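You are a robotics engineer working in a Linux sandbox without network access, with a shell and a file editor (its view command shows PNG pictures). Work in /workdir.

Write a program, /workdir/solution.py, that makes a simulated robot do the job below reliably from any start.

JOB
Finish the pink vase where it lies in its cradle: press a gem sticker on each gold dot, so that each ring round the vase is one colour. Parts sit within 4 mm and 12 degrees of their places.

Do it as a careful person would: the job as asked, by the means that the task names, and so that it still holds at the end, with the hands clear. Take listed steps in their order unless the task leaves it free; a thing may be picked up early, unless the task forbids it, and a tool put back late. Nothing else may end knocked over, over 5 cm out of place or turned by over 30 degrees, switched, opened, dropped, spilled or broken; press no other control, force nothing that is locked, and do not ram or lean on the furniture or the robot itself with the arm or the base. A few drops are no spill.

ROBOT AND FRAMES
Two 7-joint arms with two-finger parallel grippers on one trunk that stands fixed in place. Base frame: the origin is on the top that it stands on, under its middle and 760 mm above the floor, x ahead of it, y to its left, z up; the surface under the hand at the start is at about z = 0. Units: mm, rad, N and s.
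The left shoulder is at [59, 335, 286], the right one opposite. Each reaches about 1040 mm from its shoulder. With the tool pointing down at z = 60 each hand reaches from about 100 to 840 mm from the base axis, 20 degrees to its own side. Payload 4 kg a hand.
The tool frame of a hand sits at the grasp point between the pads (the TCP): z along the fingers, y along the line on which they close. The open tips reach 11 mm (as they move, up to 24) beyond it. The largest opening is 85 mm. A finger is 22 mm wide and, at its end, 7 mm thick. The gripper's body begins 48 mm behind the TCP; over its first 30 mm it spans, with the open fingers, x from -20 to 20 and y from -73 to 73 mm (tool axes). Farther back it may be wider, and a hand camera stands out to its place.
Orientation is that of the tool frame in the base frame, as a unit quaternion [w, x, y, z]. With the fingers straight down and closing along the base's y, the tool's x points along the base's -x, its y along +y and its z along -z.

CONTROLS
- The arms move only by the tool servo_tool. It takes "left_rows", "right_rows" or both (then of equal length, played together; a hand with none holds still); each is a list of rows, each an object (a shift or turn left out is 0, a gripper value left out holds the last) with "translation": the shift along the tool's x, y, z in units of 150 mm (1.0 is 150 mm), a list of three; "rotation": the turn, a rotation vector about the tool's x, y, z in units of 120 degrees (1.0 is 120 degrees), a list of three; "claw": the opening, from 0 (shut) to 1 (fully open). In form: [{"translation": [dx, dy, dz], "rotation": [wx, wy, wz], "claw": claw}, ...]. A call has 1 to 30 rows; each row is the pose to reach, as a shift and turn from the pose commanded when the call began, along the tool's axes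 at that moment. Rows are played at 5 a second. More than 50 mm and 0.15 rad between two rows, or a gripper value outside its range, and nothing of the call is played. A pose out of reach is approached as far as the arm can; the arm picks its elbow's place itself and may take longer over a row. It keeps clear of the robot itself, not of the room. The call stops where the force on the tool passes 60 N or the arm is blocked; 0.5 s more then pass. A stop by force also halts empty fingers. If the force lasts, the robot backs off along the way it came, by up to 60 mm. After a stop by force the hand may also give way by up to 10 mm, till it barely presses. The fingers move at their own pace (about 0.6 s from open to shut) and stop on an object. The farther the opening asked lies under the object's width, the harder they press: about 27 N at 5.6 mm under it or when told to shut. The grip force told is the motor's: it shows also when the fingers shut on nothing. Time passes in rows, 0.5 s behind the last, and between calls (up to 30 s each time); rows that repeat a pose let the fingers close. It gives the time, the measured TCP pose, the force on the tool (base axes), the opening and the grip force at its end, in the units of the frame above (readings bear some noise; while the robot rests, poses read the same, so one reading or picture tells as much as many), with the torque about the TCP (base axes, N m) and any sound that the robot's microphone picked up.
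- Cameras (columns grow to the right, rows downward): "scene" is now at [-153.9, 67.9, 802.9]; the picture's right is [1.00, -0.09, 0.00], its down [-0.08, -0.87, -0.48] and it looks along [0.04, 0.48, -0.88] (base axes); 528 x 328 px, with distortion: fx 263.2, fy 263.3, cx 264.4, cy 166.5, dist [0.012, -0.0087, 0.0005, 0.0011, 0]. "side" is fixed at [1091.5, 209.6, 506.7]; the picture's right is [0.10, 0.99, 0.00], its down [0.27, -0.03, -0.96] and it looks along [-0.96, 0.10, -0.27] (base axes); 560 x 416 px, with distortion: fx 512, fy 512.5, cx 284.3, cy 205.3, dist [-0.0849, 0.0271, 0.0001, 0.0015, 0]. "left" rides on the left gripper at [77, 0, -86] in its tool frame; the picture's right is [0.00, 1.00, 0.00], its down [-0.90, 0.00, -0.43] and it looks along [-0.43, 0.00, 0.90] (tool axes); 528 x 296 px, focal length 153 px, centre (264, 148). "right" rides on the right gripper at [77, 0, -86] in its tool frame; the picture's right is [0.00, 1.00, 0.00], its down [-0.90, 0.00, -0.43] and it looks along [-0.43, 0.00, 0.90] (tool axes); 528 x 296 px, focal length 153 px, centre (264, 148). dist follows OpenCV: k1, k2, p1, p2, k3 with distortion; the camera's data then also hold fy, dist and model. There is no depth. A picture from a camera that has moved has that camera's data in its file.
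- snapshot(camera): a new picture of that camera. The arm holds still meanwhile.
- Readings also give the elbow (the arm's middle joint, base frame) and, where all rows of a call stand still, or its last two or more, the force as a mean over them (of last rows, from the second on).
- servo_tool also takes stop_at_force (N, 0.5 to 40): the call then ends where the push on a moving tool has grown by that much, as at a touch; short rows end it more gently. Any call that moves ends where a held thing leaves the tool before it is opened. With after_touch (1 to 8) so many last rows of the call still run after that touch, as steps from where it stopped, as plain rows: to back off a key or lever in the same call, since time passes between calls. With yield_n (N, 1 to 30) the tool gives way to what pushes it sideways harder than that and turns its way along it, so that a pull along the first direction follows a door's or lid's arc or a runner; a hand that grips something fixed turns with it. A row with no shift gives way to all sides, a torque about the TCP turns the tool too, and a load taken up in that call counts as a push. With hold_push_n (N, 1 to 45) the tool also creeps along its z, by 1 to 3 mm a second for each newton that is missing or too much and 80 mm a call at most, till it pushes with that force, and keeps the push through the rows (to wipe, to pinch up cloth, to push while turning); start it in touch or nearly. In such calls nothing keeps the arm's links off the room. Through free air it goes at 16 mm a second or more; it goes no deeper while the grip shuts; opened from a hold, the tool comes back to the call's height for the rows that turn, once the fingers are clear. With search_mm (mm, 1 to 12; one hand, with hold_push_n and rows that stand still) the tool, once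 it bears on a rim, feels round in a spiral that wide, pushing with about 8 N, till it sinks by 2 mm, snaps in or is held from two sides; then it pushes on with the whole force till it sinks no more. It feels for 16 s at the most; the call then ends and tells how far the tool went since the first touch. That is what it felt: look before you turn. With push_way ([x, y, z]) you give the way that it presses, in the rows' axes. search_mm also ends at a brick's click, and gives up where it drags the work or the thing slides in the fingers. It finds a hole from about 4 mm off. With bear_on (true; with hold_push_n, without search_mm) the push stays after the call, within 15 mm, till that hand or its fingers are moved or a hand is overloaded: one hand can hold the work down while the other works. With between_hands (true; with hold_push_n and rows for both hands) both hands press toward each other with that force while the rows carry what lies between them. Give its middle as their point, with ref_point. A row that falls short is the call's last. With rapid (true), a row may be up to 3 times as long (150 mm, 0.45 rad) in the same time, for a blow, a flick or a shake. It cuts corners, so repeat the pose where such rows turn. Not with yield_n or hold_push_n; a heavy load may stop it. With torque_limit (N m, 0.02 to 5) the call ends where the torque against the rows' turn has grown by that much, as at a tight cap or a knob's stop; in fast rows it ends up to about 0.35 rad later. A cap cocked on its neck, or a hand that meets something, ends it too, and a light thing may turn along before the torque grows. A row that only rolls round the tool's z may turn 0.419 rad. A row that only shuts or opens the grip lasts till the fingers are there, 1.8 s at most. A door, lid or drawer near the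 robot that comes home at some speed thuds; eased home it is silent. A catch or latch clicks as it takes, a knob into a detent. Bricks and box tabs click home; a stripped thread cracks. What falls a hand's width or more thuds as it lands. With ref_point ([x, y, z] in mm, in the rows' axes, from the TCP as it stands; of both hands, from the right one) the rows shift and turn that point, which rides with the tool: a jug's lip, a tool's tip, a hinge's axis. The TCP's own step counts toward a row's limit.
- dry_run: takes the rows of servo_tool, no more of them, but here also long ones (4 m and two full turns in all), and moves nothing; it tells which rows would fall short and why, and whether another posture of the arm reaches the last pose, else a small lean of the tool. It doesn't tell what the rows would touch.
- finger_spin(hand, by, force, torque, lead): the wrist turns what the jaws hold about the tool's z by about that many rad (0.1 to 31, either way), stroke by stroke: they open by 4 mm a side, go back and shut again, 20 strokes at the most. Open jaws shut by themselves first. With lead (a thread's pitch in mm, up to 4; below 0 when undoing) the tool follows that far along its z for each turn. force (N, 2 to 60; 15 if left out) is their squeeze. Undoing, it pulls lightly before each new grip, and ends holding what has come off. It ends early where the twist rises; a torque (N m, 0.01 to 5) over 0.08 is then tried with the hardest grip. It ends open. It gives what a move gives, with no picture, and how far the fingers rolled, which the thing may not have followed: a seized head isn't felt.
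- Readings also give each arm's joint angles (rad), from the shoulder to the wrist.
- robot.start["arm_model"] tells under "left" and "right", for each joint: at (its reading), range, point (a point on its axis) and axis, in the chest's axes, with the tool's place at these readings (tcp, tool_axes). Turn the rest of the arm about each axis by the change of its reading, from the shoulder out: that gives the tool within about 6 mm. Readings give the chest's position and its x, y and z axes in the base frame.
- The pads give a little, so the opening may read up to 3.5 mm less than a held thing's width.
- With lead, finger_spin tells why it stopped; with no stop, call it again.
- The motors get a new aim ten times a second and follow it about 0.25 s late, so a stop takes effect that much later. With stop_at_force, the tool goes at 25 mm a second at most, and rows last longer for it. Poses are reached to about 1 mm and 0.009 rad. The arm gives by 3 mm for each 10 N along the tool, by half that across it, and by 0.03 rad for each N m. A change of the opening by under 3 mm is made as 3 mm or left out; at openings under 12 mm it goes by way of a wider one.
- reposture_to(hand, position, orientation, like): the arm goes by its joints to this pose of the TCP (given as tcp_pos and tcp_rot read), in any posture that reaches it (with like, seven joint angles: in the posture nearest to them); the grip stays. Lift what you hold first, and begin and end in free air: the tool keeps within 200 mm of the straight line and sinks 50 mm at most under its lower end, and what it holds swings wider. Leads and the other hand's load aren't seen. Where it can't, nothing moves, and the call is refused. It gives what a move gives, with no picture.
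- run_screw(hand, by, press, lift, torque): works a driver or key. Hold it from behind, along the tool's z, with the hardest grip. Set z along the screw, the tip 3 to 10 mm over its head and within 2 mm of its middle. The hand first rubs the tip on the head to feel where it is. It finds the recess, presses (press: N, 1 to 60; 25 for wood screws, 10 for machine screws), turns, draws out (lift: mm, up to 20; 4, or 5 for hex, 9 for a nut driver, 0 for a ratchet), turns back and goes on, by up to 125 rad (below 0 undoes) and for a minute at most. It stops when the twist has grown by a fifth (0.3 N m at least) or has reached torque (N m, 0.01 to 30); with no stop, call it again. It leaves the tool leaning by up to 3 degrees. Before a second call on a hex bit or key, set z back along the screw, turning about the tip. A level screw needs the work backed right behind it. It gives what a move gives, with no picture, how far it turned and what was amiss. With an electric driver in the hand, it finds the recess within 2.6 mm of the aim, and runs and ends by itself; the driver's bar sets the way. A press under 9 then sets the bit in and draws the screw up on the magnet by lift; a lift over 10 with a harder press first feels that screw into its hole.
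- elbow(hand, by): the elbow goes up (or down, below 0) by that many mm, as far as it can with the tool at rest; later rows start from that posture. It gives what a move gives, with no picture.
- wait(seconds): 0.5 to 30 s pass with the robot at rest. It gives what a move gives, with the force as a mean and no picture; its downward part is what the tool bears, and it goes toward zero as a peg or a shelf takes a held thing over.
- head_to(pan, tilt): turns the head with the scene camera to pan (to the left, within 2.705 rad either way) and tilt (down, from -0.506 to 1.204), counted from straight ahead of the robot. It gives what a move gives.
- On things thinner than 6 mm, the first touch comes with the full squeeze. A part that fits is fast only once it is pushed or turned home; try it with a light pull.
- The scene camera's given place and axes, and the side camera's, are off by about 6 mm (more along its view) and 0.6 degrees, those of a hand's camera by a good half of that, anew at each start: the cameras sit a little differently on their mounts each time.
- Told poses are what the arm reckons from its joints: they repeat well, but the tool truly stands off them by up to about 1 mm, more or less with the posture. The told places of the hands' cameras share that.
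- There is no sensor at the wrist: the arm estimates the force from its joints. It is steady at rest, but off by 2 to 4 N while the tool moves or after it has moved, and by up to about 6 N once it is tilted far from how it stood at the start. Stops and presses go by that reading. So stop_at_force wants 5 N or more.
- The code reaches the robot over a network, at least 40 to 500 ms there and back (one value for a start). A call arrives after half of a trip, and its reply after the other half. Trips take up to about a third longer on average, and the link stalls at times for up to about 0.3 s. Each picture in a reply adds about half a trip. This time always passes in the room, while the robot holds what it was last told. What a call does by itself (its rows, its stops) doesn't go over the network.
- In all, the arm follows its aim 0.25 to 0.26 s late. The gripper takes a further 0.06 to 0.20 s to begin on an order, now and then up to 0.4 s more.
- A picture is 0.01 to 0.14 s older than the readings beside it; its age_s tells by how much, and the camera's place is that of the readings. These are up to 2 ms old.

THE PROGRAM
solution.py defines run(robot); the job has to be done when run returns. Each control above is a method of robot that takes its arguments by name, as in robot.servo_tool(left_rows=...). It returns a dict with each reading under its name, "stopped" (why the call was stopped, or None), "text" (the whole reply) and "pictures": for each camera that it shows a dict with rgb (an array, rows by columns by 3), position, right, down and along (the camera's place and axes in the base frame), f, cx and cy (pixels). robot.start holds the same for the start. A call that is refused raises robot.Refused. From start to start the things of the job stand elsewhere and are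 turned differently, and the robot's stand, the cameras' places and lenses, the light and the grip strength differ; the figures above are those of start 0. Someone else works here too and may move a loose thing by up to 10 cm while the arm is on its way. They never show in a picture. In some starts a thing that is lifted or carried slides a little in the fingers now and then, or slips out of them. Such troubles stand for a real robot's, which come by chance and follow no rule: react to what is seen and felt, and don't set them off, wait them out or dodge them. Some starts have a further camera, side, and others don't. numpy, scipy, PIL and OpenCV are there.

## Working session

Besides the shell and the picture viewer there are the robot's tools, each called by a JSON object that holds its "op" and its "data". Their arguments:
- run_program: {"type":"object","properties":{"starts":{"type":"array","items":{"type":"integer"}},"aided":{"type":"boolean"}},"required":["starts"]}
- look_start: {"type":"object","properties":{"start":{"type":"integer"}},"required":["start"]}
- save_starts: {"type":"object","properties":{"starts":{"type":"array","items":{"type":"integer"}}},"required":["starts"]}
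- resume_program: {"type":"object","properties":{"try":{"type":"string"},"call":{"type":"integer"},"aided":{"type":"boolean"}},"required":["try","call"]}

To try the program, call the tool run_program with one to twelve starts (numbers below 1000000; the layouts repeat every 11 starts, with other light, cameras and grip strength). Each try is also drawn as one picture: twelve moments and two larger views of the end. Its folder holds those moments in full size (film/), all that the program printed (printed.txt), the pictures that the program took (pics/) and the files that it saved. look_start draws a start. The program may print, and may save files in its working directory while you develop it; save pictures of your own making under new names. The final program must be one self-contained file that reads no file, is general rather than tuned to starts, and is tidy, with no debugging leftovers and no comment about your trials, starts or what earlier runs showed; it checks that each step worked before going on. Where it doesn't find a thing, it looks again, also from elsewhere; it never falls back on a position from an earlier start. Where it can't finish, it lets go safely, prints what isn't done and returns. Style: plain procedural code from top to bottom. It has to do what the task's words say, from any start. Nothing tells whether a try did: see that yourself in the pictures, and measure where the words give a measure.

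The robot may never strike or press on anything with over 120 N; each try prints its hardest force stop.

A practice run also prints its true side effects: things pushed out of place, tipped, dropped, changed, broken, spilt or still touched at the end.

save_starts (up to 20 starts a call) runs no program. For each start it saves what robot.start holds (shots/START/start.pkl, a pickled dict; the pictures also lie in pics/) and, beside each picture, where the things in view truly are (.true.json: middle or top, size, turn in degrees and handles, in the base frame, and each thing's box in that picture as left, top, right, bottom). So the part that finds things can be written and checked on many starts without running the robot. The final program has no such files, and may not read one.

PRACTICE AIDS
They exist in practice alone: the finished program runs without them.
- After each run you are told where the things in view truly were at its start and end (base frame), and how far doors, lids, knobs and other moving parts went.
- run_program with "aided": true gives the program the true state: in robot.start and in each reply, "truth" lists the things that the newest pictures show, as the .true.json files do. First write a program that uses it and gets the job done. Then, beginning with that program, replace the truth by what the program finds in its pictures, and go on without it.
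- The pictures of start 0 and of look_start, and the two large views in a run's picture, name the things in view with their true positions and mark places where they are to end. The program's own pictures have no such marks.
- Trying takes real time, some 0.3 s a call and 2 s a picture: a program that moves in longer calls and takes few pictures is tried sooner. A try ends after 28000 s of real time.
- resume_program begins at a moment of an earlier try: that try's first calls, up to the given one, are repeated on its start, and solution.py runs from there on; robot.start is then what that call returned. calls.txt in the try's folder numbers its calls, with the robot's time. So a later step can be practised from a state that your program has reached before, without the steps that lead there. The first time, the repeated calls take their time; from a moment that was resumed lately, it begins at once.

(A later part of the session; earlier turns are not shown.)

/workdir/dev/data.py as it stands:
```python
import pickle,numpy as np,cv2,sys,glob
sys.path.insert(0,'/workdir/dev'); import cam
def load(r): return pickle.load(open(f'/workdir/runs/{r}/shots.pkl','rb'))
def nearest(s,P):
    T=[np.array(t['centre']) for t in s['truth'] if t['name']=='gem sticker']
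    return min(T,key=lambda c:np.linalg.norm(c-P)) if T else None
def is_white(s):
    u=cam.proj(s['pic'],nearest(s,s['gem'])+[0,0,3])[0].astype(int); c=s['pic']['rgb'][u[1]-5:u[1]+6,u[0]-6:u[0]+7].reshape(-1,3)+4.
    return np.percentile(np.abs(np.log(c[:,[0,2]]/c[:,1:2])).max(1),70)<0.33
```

```bash
cd /workdir; for k in A B; do for s in 100 102 103 105 109 110 111; do grep "TRIAL $k" runs/029_start$s/log.txt | sed "s/^/$s /" | cut -d' ' -f1,5-; done; done | sort -k2,2 -k3,3 | cut -c1-150
```

```text
100 A 0 h 0.1 w0 19.2 g 1.8 w 19.2 LEFT dF [-0.3 -1.6  3.4] dP [ 0.4 -0.3 -1. ] hand -0.0 ax -1.5 [-5.38 -3.39 -1.35]
102 A 0 h -0.8 w0 19.2 g 3.6 w 19.2 sunk 0.8 dF [-1.   2.6  6.1] dP [ 0.2 -0.2 -0. ] hand 0.2 ax 0.5 [ 4.96  0.19 -0.07]
102 A 0 h 0.1 w0 19.2 g 3.4 w 19.2 sunk -0.7 dF [-0.  -1.1  2.5] dP [ 0.   0.  -0.1] hand 0.0 ax 0.5 [-4.43 -1.5   0.04]
103 A 0 h 0.3 w0 19.1 g 0.7 w 19.1 sunk 2.0 dF [ 0.  -1.5  5.3] dP [0.2 0.3 0.2] hand -0.4 ax 0.0 [-5.41 -1.1  -0.38]
103 A 0 h 0.4 w0 19.1 g 1.1 w 19.1 sunk 2.2 dF [ 0.1 -0.   3.2] dP [ 0.1 -0.5 -1.1] hand 0.3 ax -1.0 [-5.01 -2.28 -0.49]
109 A 0 h 0.5 w0 19.2 g 2.4 w 19.2 sunk -0.3 dF [-0.1  1.6  2.2] dP [0. 0. 0.] hand -0.0 ax 0.5 [ 4.69 -0.11  0.2 ]
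110 A 0 h 0.0 w0 20.0 g 2.2 w 20.0 sunk 2.1 dF [ 0.2 -0.2  4.1] dP [0.2 0.1 0. ] hand 0.0 ax -1.5 [-4.12 -0.23 -0.82]
100 A 1 h -0.2 w0 19.2 g 1.8 w 19.2 sunk 0.1 dF [-0.4 -0.9  2.3] dP [ 0.1  0.2 -0.7] hand 0.1 ax -0.0 [ 0.04 -2.65 -0.82]
100 A 1 h 0.0 w0 19.2 g 2.4 w 19.2 sunk 1.8 dF [-1.4  0.1  4.4] dP [-0.6  0.1 -1.2] hand 0.5 ax 0.0 [-0.45 -0.76 -1.12]
102 A 1 h 0.4 w0 19.2 g 3.6 w 19.6 sunk -0.7 dF [-0.3  0.7  2.2] dP [ 0.3 -0.3 -0.5] hand -0.3 ax 0.5 [0.11 0.75 0.29]
103 A 1 h 0.6 w0 19.1 g 0.8 w 19.6 LEFT dF [ 0.5 -2.3  2.1] dP [-0.8  0.8 -1.3] hand 0.4 ax -1.0 [ 0.23 -1.46 -0.  ]
105 A 1 h -0.3 w0 19.2 g 2.8 w 19.2 sunk -0.5 dF [0.3 0.9 2.4] dP [-0.1 -0.  -0.1] hand -0.3 ax -0.5 [-0.1  -0.54  0.45]
105 A 1 h 0.2 w0 19.2 g 3.1 w 19.5 sunk -0.8 dF [0.3 1.4 3.4] dP [-0.9 -0.1 -1. ] hand -0.3 ax 0.0 [ 0.82 -0.42  0.56]
105 A 1 h 0.5 w0 19.2 g 2.8 w 19.2 sunk 0.2 dF [-0.3  1.2  3. ] dP [ 0.1 -0.9 -1.1] hand 0.5 ax -0.5 [-0.05 -1.3  -0.22]
109 A 1 h -0.5 w0 19.2 g 2.2 w 19.2 sunk 0.4 dF [-0.2 -1.9  1.2] dP [ 0.1  0.2 -0.5] hand -0.3 ax 1.0 [ 0.27 -0.25 -0.09]
109 A 1 h 0.3 w0 19.2 g 1.9 w 19.2 sunk 2.2 dF [ 1.9 -0.8  2.2] dP [ 0.2  0.6 -1.1] hand -0.2 ax -1.0 [-0.02 -1.93  0.13]
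110 A 1 h 0.0 w0 20.0 g 1.8 w 20.0 LEFT dF [ 0.1 -2.1  2.6] dP [-0.1 -0.2 -1.1] hand 0.2 ax 0.5 [ 0.2   1.21 -0.34]
110 A 1 h 0.4 w0 20.0 g 2.2 w 20.0 sunk 2.1 dF [1.4 1.9 2.6] dP [ 0.4 -0.6 -1.5] hand 0.2 ax -0.5 [ 0.15 -0.41 -0.71]
111 A 1 h -0.1 w0 19.1 g 2.7 w 19.1 sunk 1.1 dF [-0.1 -1.8  3.1] dP [ 0.   0.4 -0.6] hand -0.3 ax -1.5 [ 0.32 -1.75 -0.27]
111 A 1 h -0.5 w0 19.1 g 2.2 w 19.1 sunk -0.6 dF [0.4 1.  1. ] dP [-0.5  1.  -0.4] hand 0.6 ax -0.5 [-0.   -0.14  0.29]
111 A 1 h 0.2 w0 19.1 g 3.2 w 19.6 sunk -0.7 dF [ 0.  -0.7  2.3] dP [ 0.2  0.5 -1. ] hand -0.4 ax 0.5 [ 0.71 -0.52 -0.08]
100 B 0 h -0.1 w0 19.2 g 1.8 w 19.2 sunk -1.0 dF [1.2 1.1 2.6] dP [-0.4 -0.4 -0.5] hand 0.2 ax -0.5 [-5.34 -2.62 -0.76]
100 B 0 h -0.3 w0 19.2 g 1.8 w 19.2 sunk -0.8 dF [0.  1.3 2.3] dP [-0.  -0.1 -0.1] hand 0.1 ax 0.5 [ 4.94 -0.78 -1.1 ]
100 B 0 h -0.4 w0 19.6 g 2.0 w 19.2 sunk 0.6 dF [-1.1  3.6  4.5] dP [-0.1 -0.1 -0. ] hand -0.9 ax -0.5 [-6.29 -2.38 -0.95]
100 B 0 h 0.1 w0 19.2 g 1.9 w 19.2 sunk -0.1 dF [ 0.5 -1.   5.9] dP [0. 0. 0.] hand -0.2 ax 0.0 [-5.34 -2.62 -0.76]
100 B 0 h 0.2 w0 19.2 g 2.6 w 19.2 sunk -0.8 dF [-0.  -1.   2.4] dP [0. 0. 0.] hand 0.0 ax 1.0 [-4.97 -1.39 -0.43]
100 B 0 h 0.3 w0 19.2 g 1.8 w 19.2 sunk -0.4 dF [ 0.6 -1.   6.5] dP [ 0.   0.1 -0.1] hand -0.1 ax -1.0 [-5.38 -3.39 -1.35]
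102 B 0 h -0.0 w0 19.2 g 3.4 w 19.2 sunk -0.8 dF [ 0.3 -1.1  2.7] dP [ 0.   0.  -0.1] hand 0.1 ax -1.0 [-4.43 -3.5   0.03]
102 B 0 h -0.3 w0 19.2 g 3.9 w 19.2 sunk 1.4 dF [-0.6  0.5  6. ] dP [0. 0. 0.] hand -0.0 ax -0.5 [ 4.97 -1.81 -0.07]
102 B 0 h -0.6 w0 19.2 g 3.3 w 19.2 sunk 2.0 dF [0.6 2.  5.7] dP [ 0.1 -0.4 -0.1] hand -0.0 ax 0.5 [ 5.49 -0.23  0.37]
102 B 0 h 0.1 w0 19.2 g 3.1 w 19.2 sunk 1.8 dF [-0.4  2.3  4.7] dP [ 0.1  0.  -0. ] hand 0.3 ax 0.5 [ 4.96  0.19 -0.07]
103 B 0 h -0.0 w0 19.1 g 3.9 w 19.1 sunk -0.1 dF [-0.3 -0.4  5.5] dP [ 0.1  0.1 -0.1] hand -0.3 ax 0.0 [-5.01 -1.28 -0.49]
103 B 0 h -0.6 w0 19.1 g 3.9 w 19.1 sunk 1.6 dF [-1.6 -0.3  7.8] dP [-0.3 -0.7 -2.2] hand -0.6 ax -0.0 [ 5.61 -0.46  0.03]
103 B 0 h 0.1 w0 19.1 g 4.1 w 19.1 sunk -1.2 dF [-0.1 -1.1  2.5] dP [-0.1  0.  -0.1] hand -0.2 ax -1.0 [-5.01 -2.28 -0.49]
105 B 0 h 0.0 w0 19.2 g 3.6 w 19.2 sunk -1.1 dF [-0.5  1.3  3.5] dP [0. 0. 0.] hand -0.3 ax -0.5 [-4.57 -0.41  0.65]
105 B 0 h 0.1 w0 19.2 g 3.1 w 19.2 sunk -0.6 dF [-0.1 -1.1  2.5] dP [0. 0. 0.] hand 0.0 ax -0.5 [-4.57 -0.41  0.65]
109 B 0 h -0.0 w0 19.2 g 2.4 w 19.2 sunk -0.5 dF [0.4 0.6 6.5] dP [0. 0. 0.] hand 0.1 ax 1.0 [ 4.69 -0.11  0.2 ]
109 B 0 h 0.1 w0 19.2 g 2.4 w 19.2 sunk -0.6 dF [-0.5  2.4  2.6] dP [-0.4 -0.5 -0.4] hand 0.0 ax -0.5 [-5.12 -1.21 -0.05]
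110 B 0 h -0.1 w0 19.2 g 1.2 w 19.2 sunk 1.6 dF [0.2 0.3 3.3] dP [-0.1  0.  -0.1] hand -0.2 ax -0.5 [-5.05 -0.22 -0.44]
110 B 0 h -0.2 w0 19.2 g 1.3 w 19.2 sunk 2.5 dF [-2.2 -0.1  3.3] dP [0.5 0.2 0.1] hand -0.2 ax -0.5 [-5.18  0.22 -0.25]
110 B 0 h -0.2 w0 19.2 g 1.4 w 19.2 LEFT dF [ 0.5 -0.3  2.9] dP [-0.4 -0.4 -1.2] hand 0.2 ax -2.0 [-5.18 -0.78 -0.25]
110 B 0 h -0.8 w0 19.2 g 1.4 w 19.2 sunk 1.8 dF [-1.4 -2.5  2.6] dP [ 0.2  0.7 -0.9] hand -0.7 ax -0.5 [-5.18  0.22 -0.25]
110 B 0 h 0.4 w0 19.2 g 1.5 w 19.2 LEFT dF [-0.5 -1.5  2.4] dP [ 0.   0.3 -1.1] hand -0.3 ax -1.0 [-5.18  0.22 -0.25]
111 B 0 h -0.3 w0 19.1 g 2.4 w 19.1 sunk 0.1 dF [ 0.6 -0.1  4.2] dP [0. 0. 0.] hand -0.3 ax -0.6 [ 5.37 -1.2   0.33]
111 B 0 h 0.6 w0 19.1 g 2.5 w 19.1 sunk -0.2 dF [ 0.8 -0.1  2.2] dP [ 0.  -0.2 -0.9] hand -0.6 ax -0.6 [ 5.37 -1.2   0.33]
100 B 1 h -0.1 w0 19.6 g 1.8 w 19.2 sunk -0.7 dF [-0.4 -0.8  2.5] dP [ 0.2  0.6 -0.9] hand -0.1 ax -0.5 [ 0.04 -2.65 -0.82]
100 B 1 h -0.3 w0 19.2 g 1.8 w 19.2 sunk -0.5 dF [-0.1  0.8  3. ] dP [-0.  -0.6 -1.2] hand -0.3 ax 2.0 [-0.44  0.24 -1.12]
100 B 1 h -0.5 w0 19.2 g 1.9 w 19.2 sunk -0.7 dF [-0.2  1.6  2.5] dP [-0.8  0.3 -1.4] hand -0.1 ax 0.5 [ 0.48 -0.76 -0.74]
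100 B 1 h 0.1 w0 19.2 g 1.7 w 19.2 sunk -0.5 dF [-0.7 -1.1  2.5] dP [-0.3  0.2 -1. ] hand -0.5 ax -0.5 [ 0.04 -2.65 -0.82]
100 B 1 h 0.4 w0 19.2 g 1.5 w 19.2 sunk 0.6 dF [-0.8 -1.8  3.2] dP [-0.5 -0.5 -1.4] hand 0.3 ax 0.0 [ 0.02 -1.41 -1.52]
102 B 1 h -0.7 w0 19.2 g 3.2 w 19.2 sunk -0.4 dF [-0.5 -0.6  1.4] dP [ 0.   0.5 -0.4] hand -0.3 ax -2.0 [ 0.04 -3.48  0.36]
102 B 1 h 0.2 w0 19.2 g 3.0 w 19.6 sunk -1.0 dF [ 0.7 -0.3  3.3] dP [-0.4  0.5 -1. ] hand 0.2 ax 0.0 [ 0.11 -1.25  0.3 ]
102 B 1 h 0.2 w0 19.2 g 3.2 w 19.2 sunk -0.4 dF [0.5 0.3 2.1] dP [-0.1  0.3 -0.5] hand 0.1 ax 0.5 [0.5  0.17 0.26]
102 B 1 h 0.3 w0 19.2 g 3.5 w 19.2 sunk -0.7 dF [-0.7 -1.2  3.2] dP [-0.5  0.2 -0.9] hand -0.4 ax 0.5 [-0.35 -1.48 -0.56]
103 B 1 h -0.2 w0 19.1 g 4.2 w 19.6 sunk -0.2 dF [-1.4 -0.4  3.2] dP [ 0.2  0.1 -0.8] hand -0.2 ax -0.5 [-0.02 -1.1  -0.39]
103 B 1 h -0.2 w0 19.1 g 4.5 w 19.1 sunk -0.8 dF [0.9 1.3 2.4] dP [-0.1 -0.2 -0.3] hand -0.1 ax 0.5 [-0.02 -1.1  -0.39]
103 B 1 h -0.7 w0 19.1 g 4.0 w 19.1 sunk -0.6 dF [ 0.  -1.1  2.2] dP [ 0.2  0.4 -1.1] hand -0.4 ax -1.5 [ 0.38 -2.28 -0.57]
103 B 1 h 0.0 w0 20.0 g 1.0 w 19.6 sunk -0.0 dF [ 0.1 -1.   2. ] dP [0. 0. 0.] hand -0.3 ax 1.0 [-0.02 -0.1  -0.39]
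103 B 1 h 0.1 w0 19.6 g 0.4 w 19.1 sunk 2.6 dF [0.1 0.4 2.2] dP [0. 0. 0.] hand -0.4 ax 0.5 [ 0.23 -0.46 -0.  ]
103 B 1 h 0.3 w0 19.1 g 4.3 w 19.1 sunk -0.8 dF [-0.2  1.4  1.5] dP [-0.8 -0.4 -1. ] hand -0.5 ax -1.0 [ 0.23 -1.46 -0.  ]
105 B 1 h -0.0 w0 19.2 g 2.4 w 19.2 sunk -0.6 dF [-0.4  0.5  2.6] dP [-0.  -0.6 -0.9] hand -0.4 ax 0.5 [-0.1   0.46  0.45]
105 B 1 h -0.0 w0 19.2 g 2.4 w 19.2 sunk -0.7 dF [-0.5  0.8  2.2] dP [ 0.   0.5 -1.5] hand 0.2 ax -0.5 [-0.1  -0.54  0.45]
105 B 1 h -0.1 w0 19.2 g 2.7 w 19.2 sunk -0.8 dF [-0.1 -1.   2.8] dP [-0.3  0.4 -1.2] hand -0.7 ax -0.5 [-0.11 -1.42  0.95]
105 B 1 h -0.7 w0 19.2 g 2.9 w 19.2 sunk -0.7 dF [-0.5  0.9  3.5] dP [-0.1  0.3 -1. ] hand -0.3 ax 0.0 [-0.49 -0.42  0.02]
105 B 1 h 0.1 w0 19.2 g 2.7 w 19.2 sunk -0.3 dF [-0.  -1.2  2.4] dP [ 0.   0.  -0.1] hand -0.1 ax 0.5 [ 0.34 -1.3   0.7 ]
105 B 1 h 0.2 w0 19.2 g 2.2 w 19.2 sunk -0.1 dF [-0.4 -1.6  2.3] dP [-0.2 -0.5 -1.2] hand 0.5 ax 0.5 [-0.05 -0.3  -0.22]
105 B 1 h 0.5 w0 19.2 g 2.6 w 19.2 sunk -0.5 dF [-0.5 -1.   2.3] dP [ 0.1  0.6 -1.2] hand -0.1 ax -1.5 [ 0.34 -2.3   0.7 ]
109 B 1 h -0.1 w0 19.2 g 1.6 w 19.2 sunk -0.6 dF [-0.2 -1.1  2.3] dP [ 0.1  0.  -0.1] hand -0.4 ax -1.5 [-0.02 -1.93  0.13]
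109 B 1 h -0.4 w0 19.2 g 1.7 w 19.2 sunk -0.7 dF [0.4 0.2 3.1] dP [-0.2 -0.6 -0.8] hand -0.3 ax -0.5 [ 0.22 -0.08  0.5 ]
109 B 1 h -0.4 w0 19.2 g 1.7 w 19.2 sunk -1.0 dF [0.1 1.2 2.2] dP [0. 0. 0.] hand -0.1 ax -0.5 [ 0.61 -0.08 -0.43]
109 B 1 h -0.6 w0 19.2 g 2.1 w 19.2 sunk -0.6 dF [ 0.2 -1.   2.1] dP [0. 0. 0.] hand -0.3 ax 0.5 [-0.66 -0.24  0.29]
109 B 1 h 0.1 w0 19.2 g 2.2 w 19.2 sunk -0.8 dF [ 1.2 -0.8  2.6] dP [-0.4  0.1 -1. ] hand -0.1 ax -0.0 [-0.01 -0.93  0.13]
109 B 1 h 0.2 w0 19.2 g 2.3 w 19.2 sunk -0.4 dF [-0.2 -1.3  2.2] dP [-0.  -0.1 -0. ] hand -0.2 ax 0.5 [-0.66 -0.24  0.29]
109 B 1 h 0.3 w0 19.2 g 2.6 w 19.2 sunk 0.8 dF [-1.1 -0.5  1.4] dP [ 0.6 -0.2 -1.5] hand 0.0 ax 0.0 [-0.01 -0.93  0.13]
109 B 1 h 0.5 w0 19.2 g 2.0 w 19.2 sunk 0.1 dF [ 0.4 -0.7  1.9] dP [ 0.2  0.4 -0.9] hand -0.4 ax -0.0 [ 0.27 -0.25 -0.09]
110 B 1 h -0.0 w0 19.2 g 1.6 w 19.2 sunk 1.7 dF [-0.9 -2.4  2.5] dP [-0.   0.  -1.1] hand -0.0 ax 0.5 [ 0.15  0.59 -0.72]
110 B 1 h -0.1 w0 19.2 g 1.7 w 19.2 sunk 1.6 dF [0.7 0.4 2.7] dP [0. 0. 0.] hand -0.2 ax -1.0 [ 0.15 -0.41 -0.71]
110 B 1 h -0.3 w0 19.2 g 1.1 w 19.2 sunk 1.8 dF [-0.1 -0.4  2.4] dP [-0.1  0.4 -0.8] hand -0.5 ax 0.0 [ 0.34  0.77 -0.47]
110 B 1 h 0.0 w0 19.2 g 1.1 w 19.2 sunk 2.7 dF [-1.1 -1.8  3.4] dP [-0.1  0.1 -1.3] hand -0.1 ax 1.0 [ 0.2   2.21 -0.34]
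110 B 1 h 0.0 w0 19.2 g 2.1 w 19.2 sunk 2.6 dF [-0.3 -2.   3. ] dP [-0.3 -0.1 -1.3] hand 0.1 ax -1.0 [ 0.2   0.21 -0.34]
110 B 1 h 0.1 w0 19.2 g 1.5 w 19.2 sunk 1.8 dF [ 0.9 -0.   2.7] dP [ 0.7 -0.3 -1.1] hand 0.1 ax 0.5 [ 0.15  0.59 -0.72]
111 B 1 h -0.1 w0 19.1 g 3.0 w 19.1 sunk -0.8 dF [-1.5  0.3  3.3] dP [-0.3  0.3 -0.8] hand -0.7 ax -0.0 [ 0.33 -0.75 -0.28]
111 B 1 h -0.2 w0 19.1 g 2.0 w 19.1 sunk -0.8 dF [-1.  -0.3  2.9] dP [-0.2  0.4 -1. ] hand -0.0 ax -0.5 [ 0.33 -0.75 -0.28]
111 B 1 h -0.2 w0 19.1 g 2.1 w 19.1 sunk -0.5 dF [0.1 0.7 2.3] dP [ 0.  -0.4 -0.8] hand -0.6 ax 0.0 [-0.   -0.14  0.29]
111 B 1 h -0.4 w0 19.6 g 2.4 w 19.1 sunk -0.5 dF [-0.3 -1.6  2.7] dP [-0.1  0.2 -0.5] hand -0.2 ax -1.0 [-0.22 -1.5   0.32]
111 B 1 h 0.0 w0 19.1 g 2.6 w 19.1 sunk -0.6 dF [-0.2 -2.1  1.3] dP [-0.1  0.6 -0.9] hand -0.2 ax -1.0 [ 0.32 -1.75 -0.27]
111 B 1 h 0.6 w0 19.1 g 2.2 w 19.1 sunk -0.5 dF [ 0.4 -0.3  3.1] dP [ 0.   0.5 -0.6] hand -0.4 ax 0.5 [ 0.7  -1.52 -0.07]
```

```bash
cd /workdir; grep -E "TRIAL|regrip|grip 1|TEXT|hover" runs/029_start108/log.txt | cut -c1-170 | grep -v regrip
```

```text
93 #14 hover [-1.  1.  0.] [-0.8   0.59] 2.66 lean 26 true [-3.73 -0.6  -0.35]
107 #14 grip 19.9 1.3
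141 #16 TRIAL A 0 h 0.0 w0 19.9 g 4.2 w 19.9 sunk -0.1 dF [2.1 0.6 3.5] dP [ 0.2 -0.   0.1] hand -0.1 ax -1.5 [-4.53  0.31  0.05]
166 #17 TRIAL B 1 h -0.7 w0 19.9 g 1.5 w 19.9 sunk 0.5 dF [-0.4  2.1  4.3] dP [-0.  -0.1 -0. ] hand -0.9 ax -1.5 [-5.46  1.32  0.42]
188 #18 TRIAL B 1 h -0.4 w0 19.9 g 0.8 w 19.9 sunk 0.7 dF [ 1.4 -0.9  2.5] dP [ 0.1  0.3 -1. ] hand -0.6 ax -1.0 [-4.53  1.31  0.05]
202 #19 TRIAL D 1 h 0.1 w0 19.2 g 3.0 w 19.2 sunk 0.1 dF -5.4 dF [-0.1  0.  -0.1] dP [ 0.1 -0.  -0. ] hand -0.6 ax 1.5 [-4.52  3.31  0.05]
225 #20 TRIAL C 1 h -0.4 w0 19.2 g 16.9 w 19.2 sunk -0.7 dF [ 0.4 -0.3  3.2] dP [-0.6 -0.2 -0.8] hand 0.0 ax 0.5 [-4.53  2.31  0.05]
242 #21 TRIAL E 0 h -0.5 w0 19.2 dF [-0.2  0.8  7.5] dP [0.2 0.1 0.1] hand -0.3 ax 1.0 [-0.44  2.3  -0.5 ]
265 #22 TRIAL F 1 h 0.4 w0 19.2 g 3.2 w 19.2 sunk -0.2 dF [-0.1  0.1  0.1] dP [-0.  -0.1 -0. ] hand -0.1 ax -1.5 [-4.53  0.31  0.05]
285 #23 TRIAL F 1 h -0.0 w0 19.2 g 3.7 w 19.2 sunk -0.6 dF [-0.9 -1.   0.1] dP [-0.2 -0.4  0.4] hand 0.1 ax -1.0 [-4.53  0.31  0.05]
312 #24 TRIAL G 1 h -0.2 w0 19.2 g 3.5 w 19.2 sunk 1.1 dF [-0.7 -0.5  7.3] dP [0.2 0.2 0.1] hand -0.5 ax 1.0 [-4.53  1.31  0.05]
326 #25 TRIAL D 1 h 0.1 w0 19.2 g 3.6 w 19.2 sunk 0.1 dF -5.2 dF [-0.1  0.   0. ] dP [ 0.   0.  -0.1] hand -0.1 ax -0.5 [-4.53  1.31  0.05]
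332 #26 hover [1.  0.5 0. ] [-0.88 -0.47] 2.74 lean 20 true [-2.68  1.42 -0.35]
344 #26 grip 19.9 2.2
377 #28 TRIAL A 1 h 0.0 w0 19.9 g 3.7 w 19.6 sunk 1.5 dF [-0.7  0.2  5.1] dP [ 0.2  0.2 -0.1] hand -0.4 ax 0.0 [-5.02  1.98  0.26]
404 #29 TRIAL G 1 h -0.1 w0 19.6 g 3.4 w 19.2 sunk 1.4 dF [ 0.4 -1.1  4.1] dP [ 0.1  0.1 -0.1] hand -0.2 ax -0.5 [-0.94  0.97 -0.34]
424 #30 TRIAL F 1 h -0.1 w0 19.2 g 3.8 w 19.2 sunk -0.5 dF [-0.1  0.2 -0.1] dP [0. 0. 0.] hand -0.2 ax 0.0 [-5.02  0.98  0.26]
440 #31 TRIAL C 0 h 0.1 w0 19.2 g 17.5 w 19.2 sunk -1.0 dF [-0.1 -0.8  2.6] dP [-0.   0.4 -0.9] hand -0.3 ax -0.0 [0.36 0.97 0.2 ]
458 #32 TRIAL B 0 h 0.2 w0 19.2 g 3.3 w 19.2 sunk -0.7 dF [1.  0.9 2.8] dP [-0.7  0.1 -1.5] hand -0.3 ax -0.5 [-0.56  0.97  0.59]
476 #33 TRIAL D 1 h -0.3 w0 19.2 g 3.9 w 19.2 sunk 0.4 dF -6.7 dF [0.  0.  0.2] dP [-0.   0.1 -0.1] hand -0.1 ax 0.5 [-5.02  1.98  0.26]
489 #34 TRIAL D 1 h 0.1 w0 19.2 g 3.8 w 19.2 sunk 0.1 dF -5.0 dF [ 0.  -0.2  0.1] dP [0. 0. 0.] hand -0.2 ax 0.0 [-5.02  0.98  0.26]
507 #35 TRIAL F 1 h -0.3 w0 19.2 g 3.1 w 19.2 sunk -0.9 dF [-0.   0.1  0. ] dP [0. 0. 0.] hand -0.2 ax -1.0 [-5.03 -0.02  0.26]
527 #36 TRIAL B 0 h -0.2 w0 19.2 g 3.0 w 19.2 sunk -1.1 dF [-0.2 -1.4  1. ] dP [-0.8  0.1 -1.5] hand -0.2 ax 0.5 [0.36 1.97 0.2 ]
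539 #37 TRIAL E 1 h 0.4 w0 19.2 dF [-0.6 -1.2  5.5] dP [ 0.  -0.1 -0. ] hand 0.3 ax -1.0 [-5.02  0.98  0.26]
545 #38 hover [2. 2. 0.] [0.51 0.86] 2.80 lean 20 true [-2.53  1.32 -0.35]
558 #38 grip 19.6 2.1
579 #40 TRIAL B 1 h 0.0 w0 19.2 g 3.6 w 19.2 sunk -0.8 dF [-0.1  1.1  2.8] dP [ 0.1 -0.4 -0.9] hand -0.6 ax 1.5 [0.01 1.89 0.25]
595 #41 TRIAL C 0 h -0.0 w0 19.2 g 16.6 w 19.2 sunk -1.0 dF [0.1 0.6 2.2] dP [-0.6  0.7 -0.4] hand 0.3 ax 0.5 [ 4.47  0.88 -0.04]
623 #42 TRIAL F 0 h -0.4 w0 19.6 g 0.3 w 19.2 sunk 1.4 dF [ 1.1 -0.6 -1.1] dP [ 0.4 -0.3  0.2] hand -0.2 ax 1.5 [ 4.47  1.88 -0.04]
636 #43 TRIAL E 0 h -0.4 w0 19.2 dF [-0.   0.5  6.9] dP [0.1 0.  0.1] hand -0.0 ax 1.0 [0.01 0.89 0.25]
658 #44 TRIAL B 0 h 0.8 w0 19.2 g 3.2 w 19.6 sunk -0.0 dF [0.2 1.6 2.2] dP [ 0.1 -0.5 -1. ] hand -0.4 ax -1.5 [ 4.47 -1.12 -0.05]
694 #45 TRIAL F 0 h -0.4 w0 19.2 g 3.3 w 19.2 sunk 1.4 dF [0.1 0.9 3.1] dP [-0.1 -0.3 -0.7] hand -0.2 ax -0.0 [ 4.47 -0.12 -0.05]
709 #46 TRIAL D 0 h -0.8 w0 19.6 g 3.2 w 19.2 sunk -0.2 dF -7.5 dF [0.1 0.  0.1] dP [ 0.1 -0.   0. ] hand -0.3 ax -0.0 [ 5.78 -0.12 -0.58]
731 #47 TRIAL A 0 h -0.1 w0 19.2 g 3.3 w 19.2 sunk -0.6 dF [ 1.4 -0.3  3.6] dP [-0.2  0.4 -1.3] hand 0.0 ax -1.5 [ 0.39 -1.11 -0.68]
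761 #48 TRIAL G 0 h 0.3 w0 19.2 g 3.1 w 19.2 LEFT dF [-0.7  0.9  4.2] dP [ 0.2  0.3 -1.6] hand 0.4 ax -0.0 [ 4.47 -0.12 -0.05]
776 #49 TRIAL D 0 h -0.2 w0 19.6 g 3.1 w 19.6 sunk -0.1 dF -5.7 dF [-0.1  0.  -0. ] dP [0. 0. 0.] hand -0.4 ax 0.5 [ 4.86  0.88 -0.97]
794 #49 TEXT ['stopped in row 2 (right hand): the held thing left the tool; the commanded pose is now the measured one']
796 #50 TRIAL B 0 h -0.1 w0 19.2 g 4.3 w 19.6 LEFT dF [-0.  -0.3  0. ] dP [0. 0. 0.] hand -0.1 ax -0.5 [ 4.47 -0.12 -0.05]
827 #51 TRIAL B 0 h 0.3 w0 19.2 g 2.8 w 19.2 LEFT dF [ 0.7 -2.8  3.1] dP [-0.1 -0.2  0.1] hand 0.0 ax 0.5 [ 4.86 -0.12 -0.97]
844 #52 TRIAL B 1 h 0.2 w0 19.2 g 2.8 w 19.2 sunk -0.6 dF [-0.1  0.6  3. ] dP [ 0.  -0.3 -0.8] hand -0.1 ax -0.5 [-0.92 -1.11 -0.15]
```

```bash
cd /workdir; for s in 101 104 106 108; do echo == $s; grep -E "rough|fine|site|gem |spot" runs/029_start$s/log.txt | cut -c1-230; done; for s in 109 110; do echo == $s; grep -E "gem |spot" runs/029_start$s/log.txt | cut -c1-230; done; cat runs/029_start107/log.txt; cat runs/029_start107/calls.txt
```

```text
== 101
49 #7 rough [ 85.37 505.06 106.  ] [-0.02  1.    0.  ]
49 #7 fine [ 85.45 505.06  64.29] [0.01 1.   0.  ] BA 10 [6, 6, 6, 6, 5, 6, 6, 6, 5, 4] rms 0.08 [ 2.55  2.76 -6.04] [-0.14  0.1   0.1 ] [260.78 161.71] sway 0.6
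49 #7 site [101.59 457.78 102.91] [ 0.4  -0.    0.92] 42.1 [-0.72  0.7 ]
49 #7 site [101.56 481.28 102.78] [ 0.39 -0.    0.92] 41.8 [-0.83 -0.56]
49 #7 site [ 69.48 505.22 103.06] [-0.38  0.    0.92] 41.9 [0. 0.]
49 #7 site [101.86 505.21 103.04] [ 0.39 -0.    0.92] 42.1 [0. 0.]
49 #7 site [ 69.63 528.88 103.15] [-0.38  0.    0.92] 42.1 [-0.84 -0.54]
49 #7 site [102.01 528.64 102.94] [ 0.39 -0.    0.92] 41.9 [-0.84 -0.54]
49 #7 site [ 69.63 552.36 102.93] [-0.39  0.    0.92] 42.0 [-0.75  0.66]
49 #7 site [102.   552.28 103.09] [ 0.38 -0.    0.92] 42.0 [-0.76  0.65]
49 #7 site [ 69.74 576.05 102.99] [-0.39  0.    0.92] 42.1 [0.56 0.83]
49 #7 site [102.01 576.01 103.3 ] [ 0.38 -0.    0.93] 42.1 [0.56 0.83]
49 #7 spot [ 28.85 732.89  16.  ]
60 #10 gem [-10.65 760.89   9.  ] [-0.87 -0.5 ] 2.79 0.21
60 #10 gem [ -8.65 710.89   9.  ] [0.54 0.84] 2.77 0.14
60 #10 gem [ 36.85 762.39   9.  ] [-0.86 -0.51] 2.75 0.17
60 #10 gem [ 83.85 763.89   9.  ] [0.52 0.86] 2.65 0.13
60 #10 gem [ 85.85 713.39   9.  ] [-0.88 -0.47] 2.63 0.16
60 #10 gem [ 38.35 712.39   9.  ] [ 0.06 -0.04] 0.85 0.15
60 #10 spot [ 71.8  195.65  16.  ]
87 #13 gem [ 31.8  193.15   9.  ] [0.54 0.84] 2.79 0.16
87 #13 gem [ 78.8  197.15   9.  ] [-0.77  0.64] 2.62 0.19
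87 #13 gem [125.8  200.65   9.  ] [-0.78  0.63] 2.62 0.14
87 #13 gem [ 35.8  143.15   9.  ] [-0.77  0.63] 2.19 0.20
87 #13 gem [ 83.8  147.15   9.  ] [ 0.04 -0.02] 0.68 0.21
== 104
48 #7 rough [  10.36 -504.17  106.  ] [ 0. -1. -0.]
48 #7 fine [  15.85 -504.17   64.89] [ 0. -1.  0.] BA 10 [6, 6, 6, 6, 6, 6, 6, 6, 6, 6] rms 0.06 [-2.95  1.87 -0.84] [-0.42  0.    0.13] [267.9  161.69] sway 0.3
48 #7 site [  -0.57 -457.98  103.75] [-0.39 -0.    0.92] 42.2 [-0.73  0.68]
48 #7 site [  -0.36 -481.42  103.65] [-0.39 -0.    0.92] 42.0 [-0.8  -0.61]
48 #7 site [  -0.37 -504.97  103.55] [-0.39 -0.    0.92] 41.9 [0. 0.]
48 #7 site [  31.75 -505.02  103.91] [0.38 0.   0.93] 42.1 [0. 0.]
48 #7 site [  31.79 -528.41  103.79] [0.38 0.   0.93] 42.0 [-0.81 -0.59]
48 #7 site [  -0.46 -528.44  103.39] [-0.39 -0.    0.92] 41.8 [-0.81 -0.59]
48 #7 site [  31.83 -551.94  103.72] [0.38 0.   0.93] 42.0 [-0.77  0.64]
48 #7 site [  -0.41 -552.    103.63] [-0.39 -0.    0.92] 42.0 [-0.76  0.64]
48 #7 site [  31.78 -575.43  103.67] [0.38 0.   0.93] 41.9 [0.61 0.79]
48 #7 site [  -0.34 -575.52  103.65] [-0.39 -0.    0.92] 42.0 [0.61 0.79]
48 #7 spot [ 102.49 -744.21   16.  ]
59 #10 gem [ 147.99 -719.21    9.  ] [0.59 0.81] 2.85 0.15
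59 #10 gem [ 100.99 -769.21    9.  ] [-0.85 -0.53] 2.84 0.17
59 #10 gem [ 147.99 -769.21    9.  ] [-0.84 -0.55] 2.83 0.21
59 #10 gem [  53.99 -719.21    9.  ] [-0.86 -0.51] 2.83 0.14
59 #10 gem [  53.49 -769.21    9.  ] [0.57 0.82] 2.74 0.11
59 #10 gem [ 100.49 -719.21    9.  ] [ 0.08 -0.14] 0.96 0.16
59 #10 spot [  46.34 -206.23   16.  ]
85 #13 gem [  81.34 -229.23    9.  ] [0.59 0.81] 2.87 0.25
85 #13 gem [  99.34 -182.73    9.  ] [-0.83  0.56] 2.72 0.17
85 #13 gem [  37.84 -212.73    9.  ] [-0.78  0.62] 2.67 0.17
85 #13 gem [  -6.16 -196.23    9.  ] [-0.78  0.63] 2.62 0.16
85 #13 gem [  55.84 -165.73    9.  ] [ 0.11 -0.15] 0.72 0.20
85 #13 gem [   1.84 -128.23    9.  ] [ 0.09 -0.18] 0.70 0.33
== 106
50 #7 rough [ 85.64 503.37 106.  ] [-0.01  1.    0.  ]
50 #7 fine [ 84.85 503.36  63.77] [0. 1. 0.] BA 10 [6, 6, 6, 6, 6, 5, 6, 6, 5, 4] rms 0.07 [-0.18  1.32 -3.69] [-0.32  0.33  0.15] [263.01 162.18] sway 0.5
50 #7 site [100.68 457.26 102.57] [ 0.38 -0.    0.93] 41.9 [-0.75  0.66]
50 #7 site [100.66 480.77 102.71] [ 0.38 -0.    0.93] 42.0 [-0.82 -0.58]
50 #7 site [ 68.84 504.28 102.63] [-0.38  0.    0.92] 42.0 [0. 0.]
50 #7 site [100.85 504.35 102.87] [ 0.38 -0.    0.93] 42.2 [0. 0.]
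50 #7 site [100.94 527.59 102.53] [ 0.38 -0.    0.92] 42.0 [-0.83 -0.56]
50 #7 site [ 68.78 527.75 102.62] [-0.38  0.    0.92] 42.0 [-0.83 -0.56]
50 #7 site [101.01 551.   102.47] [ 0.38 -0.    0.92] 41.9 [-0.78  0.62]
50 #7 site [ 68.88 551.11 102.6 ] [-0.38  0.    0.92] 42.0 [-0.78  0.62]
50 #7 site [101.11 574.48 102.48] [ 0.39 -0.    0.92] 42.0 [0.57 0.82]
50 #7 site [ 68.97 574.57 102.55] [-0.38  0.    0.92] 41.9 [0.57 0.82]
50 #7 spot [ 54.88 209.7   16.  ]
70 #10 gem [ -0.62 234.7    9.  ] [0.54 0.84] 2.72 0.16
70 #10 gem [ 45.88 236.7    9.  ] [-0.79  0.62] 2.55 0.18
70 #10 gem [  1.38 185.2    9.  ] [-0.82  0.58] 2.51 0.15
70 #10 gem [ 92.38 239.2    9.  ] [-0.79  0.61] 2.43 0.14
70 #10 gem [ 47.88 187.7    9.  ] [ 0.04 -0.1 ] 0.71 0.18
70 #10 spot [176.86 723.44  16.  ]
95 #13 gem [ 81.86 751.44   9.  ] [-0.87 -0.5 ] 2.68 0.11
95 #13 gem [128.86 746.44   9.  ] [0.55 0.84] 2.57 0.13
95 #13 gem [122.36 696.44   9.  ] [-0.86 -0.5 ] 2.53 0.15
95 #13 gem [ 76.36 702.44   9.  ] [ 0.04 -0.09] 0.82 0.19
95 #13 gem [306.36 646.44   0.  ] [-0.42  0.12] 0.57 0.35
95 #13 spot [ 64.22 722.86  16.  ]
114 #16 gem [ 29.22 706.86   9.  ] [0.54 0.84] 2.62 0.13
114 #16 gem [ 35.22 756.36   9.  ] [-0.85 -0.53] 2.61 0.16
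114 #16 gem [128.22 745.86   9.  ] [0.54 0.84] 2.60 0.12
114 #16 gem [ 81.72 751.36   9.  ] [-0.84 -0.54] 2.59 0.15
114 #16 gem [122.22 696.86   9.  ] [-0.88 -0.47] 2.58 0.13
114 #16 gem [ 75.72 701.86   9.  ] [-0.01 -0.03] 0.88 0.10
== 108
49 #7 rough [  15.63 -500.15  106.  ] [ 0. -1. -0.]
49 #7 fine [  16.33 -500.14   64.44] [-0. -1.  0.] BA 11 [6, 6, 6, 5, 6, 6, 5, 6, 5, 5, 5] rms 0.06 [-2.87  0.75 -1.22] [-0.05  0.48 -0.02] [265.23 164.28] sway 2.6
49 #7 site [   1.12 -433.62  103.66] [-0.37  0.    0.93] 42.1 [0.55 0.84]
49 #7 site [   0.94 -457.29  103.54] [-0.37  0.    0.93] 42.1 [-0.8   0.61]
49 #7 site [   0.76 -480.94  103.54] [-0.37  0.    0.93] 42.1 [-0.86 -0.51]
49 #7 site [   0.52 -504.41  103.16] [-0.38  0.    0.93] 41.8 [0. 0.]
49 #7 site [  32.95 -504.79  103.26] [ 0.39 -0.    0.92] 42.2 [0. 0.]
49 #7 site [   0.32 -528.12  103.12] [-0.38  0.    0.92] 41.8 [-0.86 -0.51]
49 #7 site [  32.68 -528.44  103.16] [ 0.39 -0.    0.92] 42.1 [-0.86 -0.51]
49 #7 site [   0.17 -551.77  103.17] [-0.38  0.    0.92] 41.9 [-0.81  0.59]
49 #7 site [  32.51 -552.07  103.09] [ 0.39 -0.    0.92] 42.0 [-0.81  0.59]
49 #7 site [  -0.04 -575.53  103.29] [-0.38  0.    0.92] 42.1 [0.52 0.86]
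49 #7 site [  32.33 -575.7   102.89] [ 0.39 -0.    0.92] 41.7 [0.51 0.86]
49 #7 spot [  88.78 -758.78   16.  ]
59 #10 gem [  30.78 -720.28    9.  ] [-0.88 -0.48] 2.61 0.22
59 #10 gem [ 124.78 -770.78    9.  ] [-0.87 -0.49] 2.58 0.19
59 #10 gem [  77.28 -770.28    9.  ] [-0.88 -0.47] 2.52 0.17
59 #10 gem [ 125.28 -721.28    9.  ] [0.48 0.88] 2.47 0.17
59 #10 gem [  30.28 -771.28    9.  ] [0.48 0.88] 2.45 0.17
59 #10 gem [  77.78 -719.28    9.  ] [-0.09 -0.09] 0.83 0.18
59 #10 spot [  88.17 -199.01   16.  ]
84 #13 gem [ 106.17 -217.51    9.  ] [0.5  0.86] 2.52 0.25
84 #13 gem [  65.17 -194.51    9.  ] [-0.82  0.58] 2.35 0.21
84 #13 gem [ 131.17 -174.51    9.  ] [-0.83  0.56] 2.26 0.19
84 #13 gem [  24.67 -171.01    9.  ] [-0.83  0.56] 2.24 0.16
84 #13 gem [  90.17 -148.51    9.  ] [-0.08 -0.1 ] 0.70 0.19
== 109
45 #7 spot [ 33.02 743.61  16.  ]
56 #10 gem [ 40.52 761.11   9.  ] [-0.86 -0.51] 2.84 0.18
56 #10 gem [ 87.02 753.11   9.  ] [0.55 0.84] 2.82 0.14
56 #10 gem [-13.98 719.11   9.  ] [0.56 0.83] 2.82 0.15
56 #10 gem [ -5.98 768.61   9.  ] [-0.84 -0.54] 2.76 0.20
56 #10 gem [ 79.02 703.61   9.  ] [-0.58 -0.36] 2.66 0.15
56 #10 gem [ 32.52 711.11   9.  ] [ 0.07 -0.09] 0.92 0.17
56 #10 spot [ 97.18 213.8   16.  ]
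82 #13 gem [ 72.18 236.3    9.  ] [0.57 0.82] 2.84 0.24
82 #13 gem [112.18 211.8    9.  ] [-0.79  0.62] 2.70 0.17
82 #13 gem [ 45.68 193.3    9.  ] [-0.79  0.61] 2.69 0.14
82 #13 gem [151.68 186.8    9.  ] [-0.78  0.62] 2.12 0.16
82 #13 gem [ 86.18 169.3    9.  ] [ 0.1  -0.12] 0.73 0.19
82 #13 gem [130.68 121.8    9.  ] [ 0.07 -0.13] 0.63 0.31
== 110
55 #7 spot [ 51.72 728.85  16.  ]
68 #10 gem [105.22 752.35   9.  ] [0.54 0.84] 2.93 0.18
68 #10 gem [ 98.72 702.35   9.  ] [-0.88 -0.48] 2.92 0.18
68 #10 gem [  6.22 715.35   9.  ] [0.54 0.84] 2.91 0.19
68 #10 gem [ 59.22 758.35   9.  ] [-0.86 -0.51] 2.89 0.23
68 #10 gem [ 12.22 764.85   9.  ] [-0.86 -0.51] 2.88 0.24
68 #10 gem [ 51.72 710.35   9.  ] [ 0.06 -0.09] 0.98 0.17
68 #10 spot [ 54.34 204.99  16.  ]
97 #13 gem [ 12.34 189.99   9.  ] [0.54 0.84] 2.87 0.21
97 #13 gem [ 97.84 229.49   9.  ] [-0.8  0.6] 2.82 0.21
97 #13 gem [ 54.84 209.99   9.  ] [-0.8  0.6] 2.81 0.23
97 #13 gem [ 76.34 164.99   9.  ] [ 0.05 -0.08] 0.91 0.22
97 #13 spot [ 29.74 140.78  16.  ]
120 #16 gem [ 13.24 190.28   9.  ] [0.55 0.83] 2.94 0.21
120 #16 gem [ 55.74 210.28   9.  ] [-0.8  0.6] 2.85 0.18
120 #16 gem [ 34.24 145.28   9.  ] [-0.8  0.6] 2.83 0.23
120 #16 gem [ 97.24 230.28   9.  ] [-0.78  0.62] 2.37 0.34
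120 #16 gem [ 77.24 164.28   9.  ] [ 0.07 -0.11] 0.93 0.21
120 #16 gem [110.24 206.78   0.  ] [ 0.03 -0.11] 0.65 0.34
2 #-1 TEXT ['left hand out of reach, approached as far as the arm can: row 3 (row 3: joint 6 at its end (1 is at the shoulder); short by 22.0 mm and 0.0 rad)']
1 0.1 s snapshot
2 1.5 s servo_tool
```

```bash
cd /workdir; cat dev/ed.py dev/sh.py dev/t8.py dev/cases2.py; for s in 100 102 103 105 109 110 111; do grep -E "fine" runs/029_start$s/log.txt | cut -c1-230; grep hover runs/029_start$s/log.txt | sed 's/.*true//' | tr '\n' ' '; echo; done
```

```text
class Ed:
    def __init__(s,f='/workdir/dev/prog.py'): s.f=f; s.s=open(f).read()
    def rep(s,a,b):
        assert s.s.count(a)==1,(s.s.count(a),a)
        s.s=s.s.replace(a,b)
    def cut(s,a,b,new):
        i=s.s.index(a); j=s.s.index(b,i); s.s=s.s[:i]+new+s.s[j:]
    def save(s): open(s.f,'w').write(s.s)
import pickle,sys,cv2,numpy as np
# usage: sh.py RUN ncols scale crop(x0,y0,x1,y1|-) idx...
S=pickle.load(open(sys.argv[1]+'/shots.pkl','rb')); nc=int(sys.argv[2]); sc=float(sys.argv[3])
cr=None if sys.argv[4]=='-' else [int(v) for v in sys.argv[4].split(',')]
sel=[]
for a in sys.argv[5:]:
    sel+= [int(a)%len(S)] if a.lstrip('-').isdigit() else [i for i,s in enumerate(S) if s['tag']==a]
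ims=[]
for i in sel:
    im=np.ascontiguousarray(S[i]['pic']['rgb'][...,::-1])
    if cr: im=im[cr[1]:cr[3],cr[0]:cr[2]]
    im=cv2.resize(im,None,fx=sc,fy=sc,interpolation=cv2.INTER_CUBIC); cv2.putText(im,f"{i} {S[i]['tag']}",(3,14),0,.5,(0,255,255),1); ims.append(im)
while len(ims)%nc: ims.append(ims[0]*0)
cv2.imwrite('/workdir/dev/z.png',np.vstack([np.hstack(ims[i:i+nc]) for i in range(0,len(ims),nc)]))
from data import *
from prog import *
import prog
np.set_printoptions(precision=2,suppress=True,linewidth=220)
for r in sys.argv[1:]:
    S=load(r); sv=S[2:8]; V=[make_view(s['pic']) for s in sv]
    P,R=sv[-1]['pose']
    for tip in (P+R@SEEN_TIP,):
        dots,e=measure_dots(V,tip); print(LOG[-1])
    for v,s in zip(V,sv):
        t=remounted(v,e); px=dot_pixels(v); pr=project(t,dots)
        d=[px[length(px-p).argmin()]-p for p in pr if length(px-p).min()<4]
        print(len(px),len(d),np.mean(d,0),np.std(d,0),'tip',project(v,s['pose'][0]+s['pose'][1]@SEEN_TIP),s['pic']['age_s'])
    print(dots[np.argsort(np.abs(dots[:,1]))].T)
from data import *
from prog import *
E=pickle.load(open('mount.pkl','rb')); tip={'2':2.74,'3':2.26,'4':3.07,'5':4.63,'6':2.4,'7':2.31}
for r in E:
    if r.startswith('022'): E[r]=E[r].copy(); E[r][1]-=(tip[r[-1]]-2.7)*0.84
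E.update(pickle.load(open('mount2.pkl','rb')))
C=[]
for r in ['022_start%d'%s for s in range(2,8)]+['024_start10','026_start10','024_start8','026_start8']+sys.argv[1:]:
    S=load(r); V=None; dotbias=None; last=None
    for i,s in enumerate(S):
        for t in s['truth'] or []:
            if t['name']=='pink vase' and V is None: V=np.array(t['centre'])+[0,0,4.]
        tag={'hover_over_gem':'hover','hover_over_dot':'dot','touch_down':'touch'}.get(s['tag'],s['tag'])
        if tag not in('hover','dot','touch','stick','released','done'): continue
        v=remounted(make_view(s['pic']),E.get(r,s.get('mount'))); P,R=s['pose']; corner=P+R@FINGER_CORNER
        if tag=='hover':
            g=nearest(s,corner-UP*30)
            if g is None: continue
            g[2]=9; white=length(fit_gem([v],g,UP,1).colour)<.5
            C.append(dict(run=r,i=i,tag=tag,white=white,foot=g,normal=UP,view=v,x=unit(across(R[:,0],UP)),bias=np.zeros(3))); continue
        axis=np.array([0,np.sign(V[1]),0.])
        if tag=='dot':
            D=[(V+axis*23.5*k+42*turn(axis,np.radians(a))@UP,turn(axis,np.radians(a))@UP) for k in range(-3,4) for a in(-22.5,22.5)]
            dot,n=min(D,key=lambda d:length(d[0]+d[1]*35-corner))
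            m=on_plane(v,dot_pixels(v),dot,n)
            if not len(m) or length(m-dot).min()>6: print('NO DOT',r,i,len(m)); dotbias=np.zeros(3); continue
            dotbias=m[length(m-dot).argmin()]-dot
            C.append(dict(run=r,i=i,tag='dot',err=dotbias@axis,lat=dotbias@np.cross(n,axis),white=False)); continue
        if tag=='stick': tag='released' if (corner-dot)@n<15 else 'done'
        g=nearest(s,dot+n*5)
        if g is None or length(g-dot-n*5)>8: continue
        g=g-n*((g-dot)@n)
        C.append(dict(run=r,i=i,tag=tag,white=white,foot=g,normal=n,view=v,x=axis,bias=dotbias))
pickle.dump(C,open('cases2.pkl','wb'))
d=[c for c in C if c['tag']=='dot']
for r in sorted({c['run'] for c in d}): print(r,np.round([[f([c[k] for c in d if c['run']==r]) for f in (np.mean,np.std)] for k in('err','lat')],1).tolist())
64 #7 fine [  15.6  -496.16   65.22] [-0.01 -1.    0.  ] BA 11 [6, 6, 6, 6, 6, 6, 6, 6, 5, 5, 3] rms 0.07 [ 0.39 -1.88 -0.22] [ 0.24 -0.06 -0.12] [264.47 167.83] sway 0.4
 [ 0.16  0.63 -0.35]  [ 0.29 -0.11 -0.35]  [ 0.68  0.49 -0.35] 
50 #7 fine [ 85.4  501.83  64.01] [-0.  1.  0.] BA 11 [6, 6, 6, 6, 5, 6, 6, 6, 5, 4, 5] rms 0.08 [ 3.79 -0.33  4.68] [-0.14  0.31 -0.01] [259.12 165.8 ] sway 0.5
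 [ 1.69 -1.02 -0.35]  [ 0.08  0.27 -0.35]  [ 1.04  0.35 -0.35] 
55 #7 fine [  15.02 -499.34   64.66] [-0. -1.  0.] BA 11 [6, 6, 6, 6, 6, 6, 6, 6, 6, 6, 5] rms 0.06 [-0.45 -0.34  0.56] [-0.03  0.17  0.09] [264.45 165.34] sway 0.3
 [ 0.84  0.5  -0.35]  [ 0.09  1.75 -0.35]  [-0.    0.26 -0.35] 
48 #7 fine [ 84.99 506.03  63.67] [0. 1. 0.] BA 11 [6, 6, 6, 6, 6, 6, 6, 6, 6, 6, 4] rms 0.07 [ 0.74 -0.26 -1.29] [-0.3  -0.09 -0.19] [264.5  164.78] sway 0.9
 [ 1.54  1.54 -0.35]  [ 0.74 -1.14 -0.35]  [ 0.06 -1.52 -0.35] 
45 #7 fine [ 84.83 503.99  64.1 ] [0.01 1.   0.  ] BA 11 [6, 6, 6, 6, 6, 6, 6, 6, 6, 5, 3] rms 0.08 [-4.14 -1.72  4.06] [-0.07  0.04  0.11] [268.94 167.61] sway 0.2
 [-0.79 -1.12 -0.35]  [-0.96 -0.65 -0.35]  [-0.49 -0.07 -0.35] 
55 #7 fine [ 85.41 505.11  64.53] [0. 1. 0.] BA 11 [6, 6, 6, 6, 6, 6, 6, 6, 6, 6, 4] rms 0.07 [-0.03  1.21 -1.78] [-0.28  0.44 -0.13] [261.91 163.5 ] sway 0.7
 [-1.31  1.1  -0.35]  [ 0.34  1.12 -0.35]  [-0.05  2.16 -0.35] 
58 #7 fine [  15.91 -495.83   64.12] [-0.01 -1.    0.  ] BA 11 [6, 6, 6, 6, 5, 6, 6, 5, 5, 5, 3] rms 0.06 [-1.   -1.17 -3.61] [0.22 0.09 0.19] [264.78 166.45] sway 0.5
 [-1.12 -1.33 -0.35]  [-0.06  0.67 -0.35]  [-0.18  1.16 -0.35] 
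```

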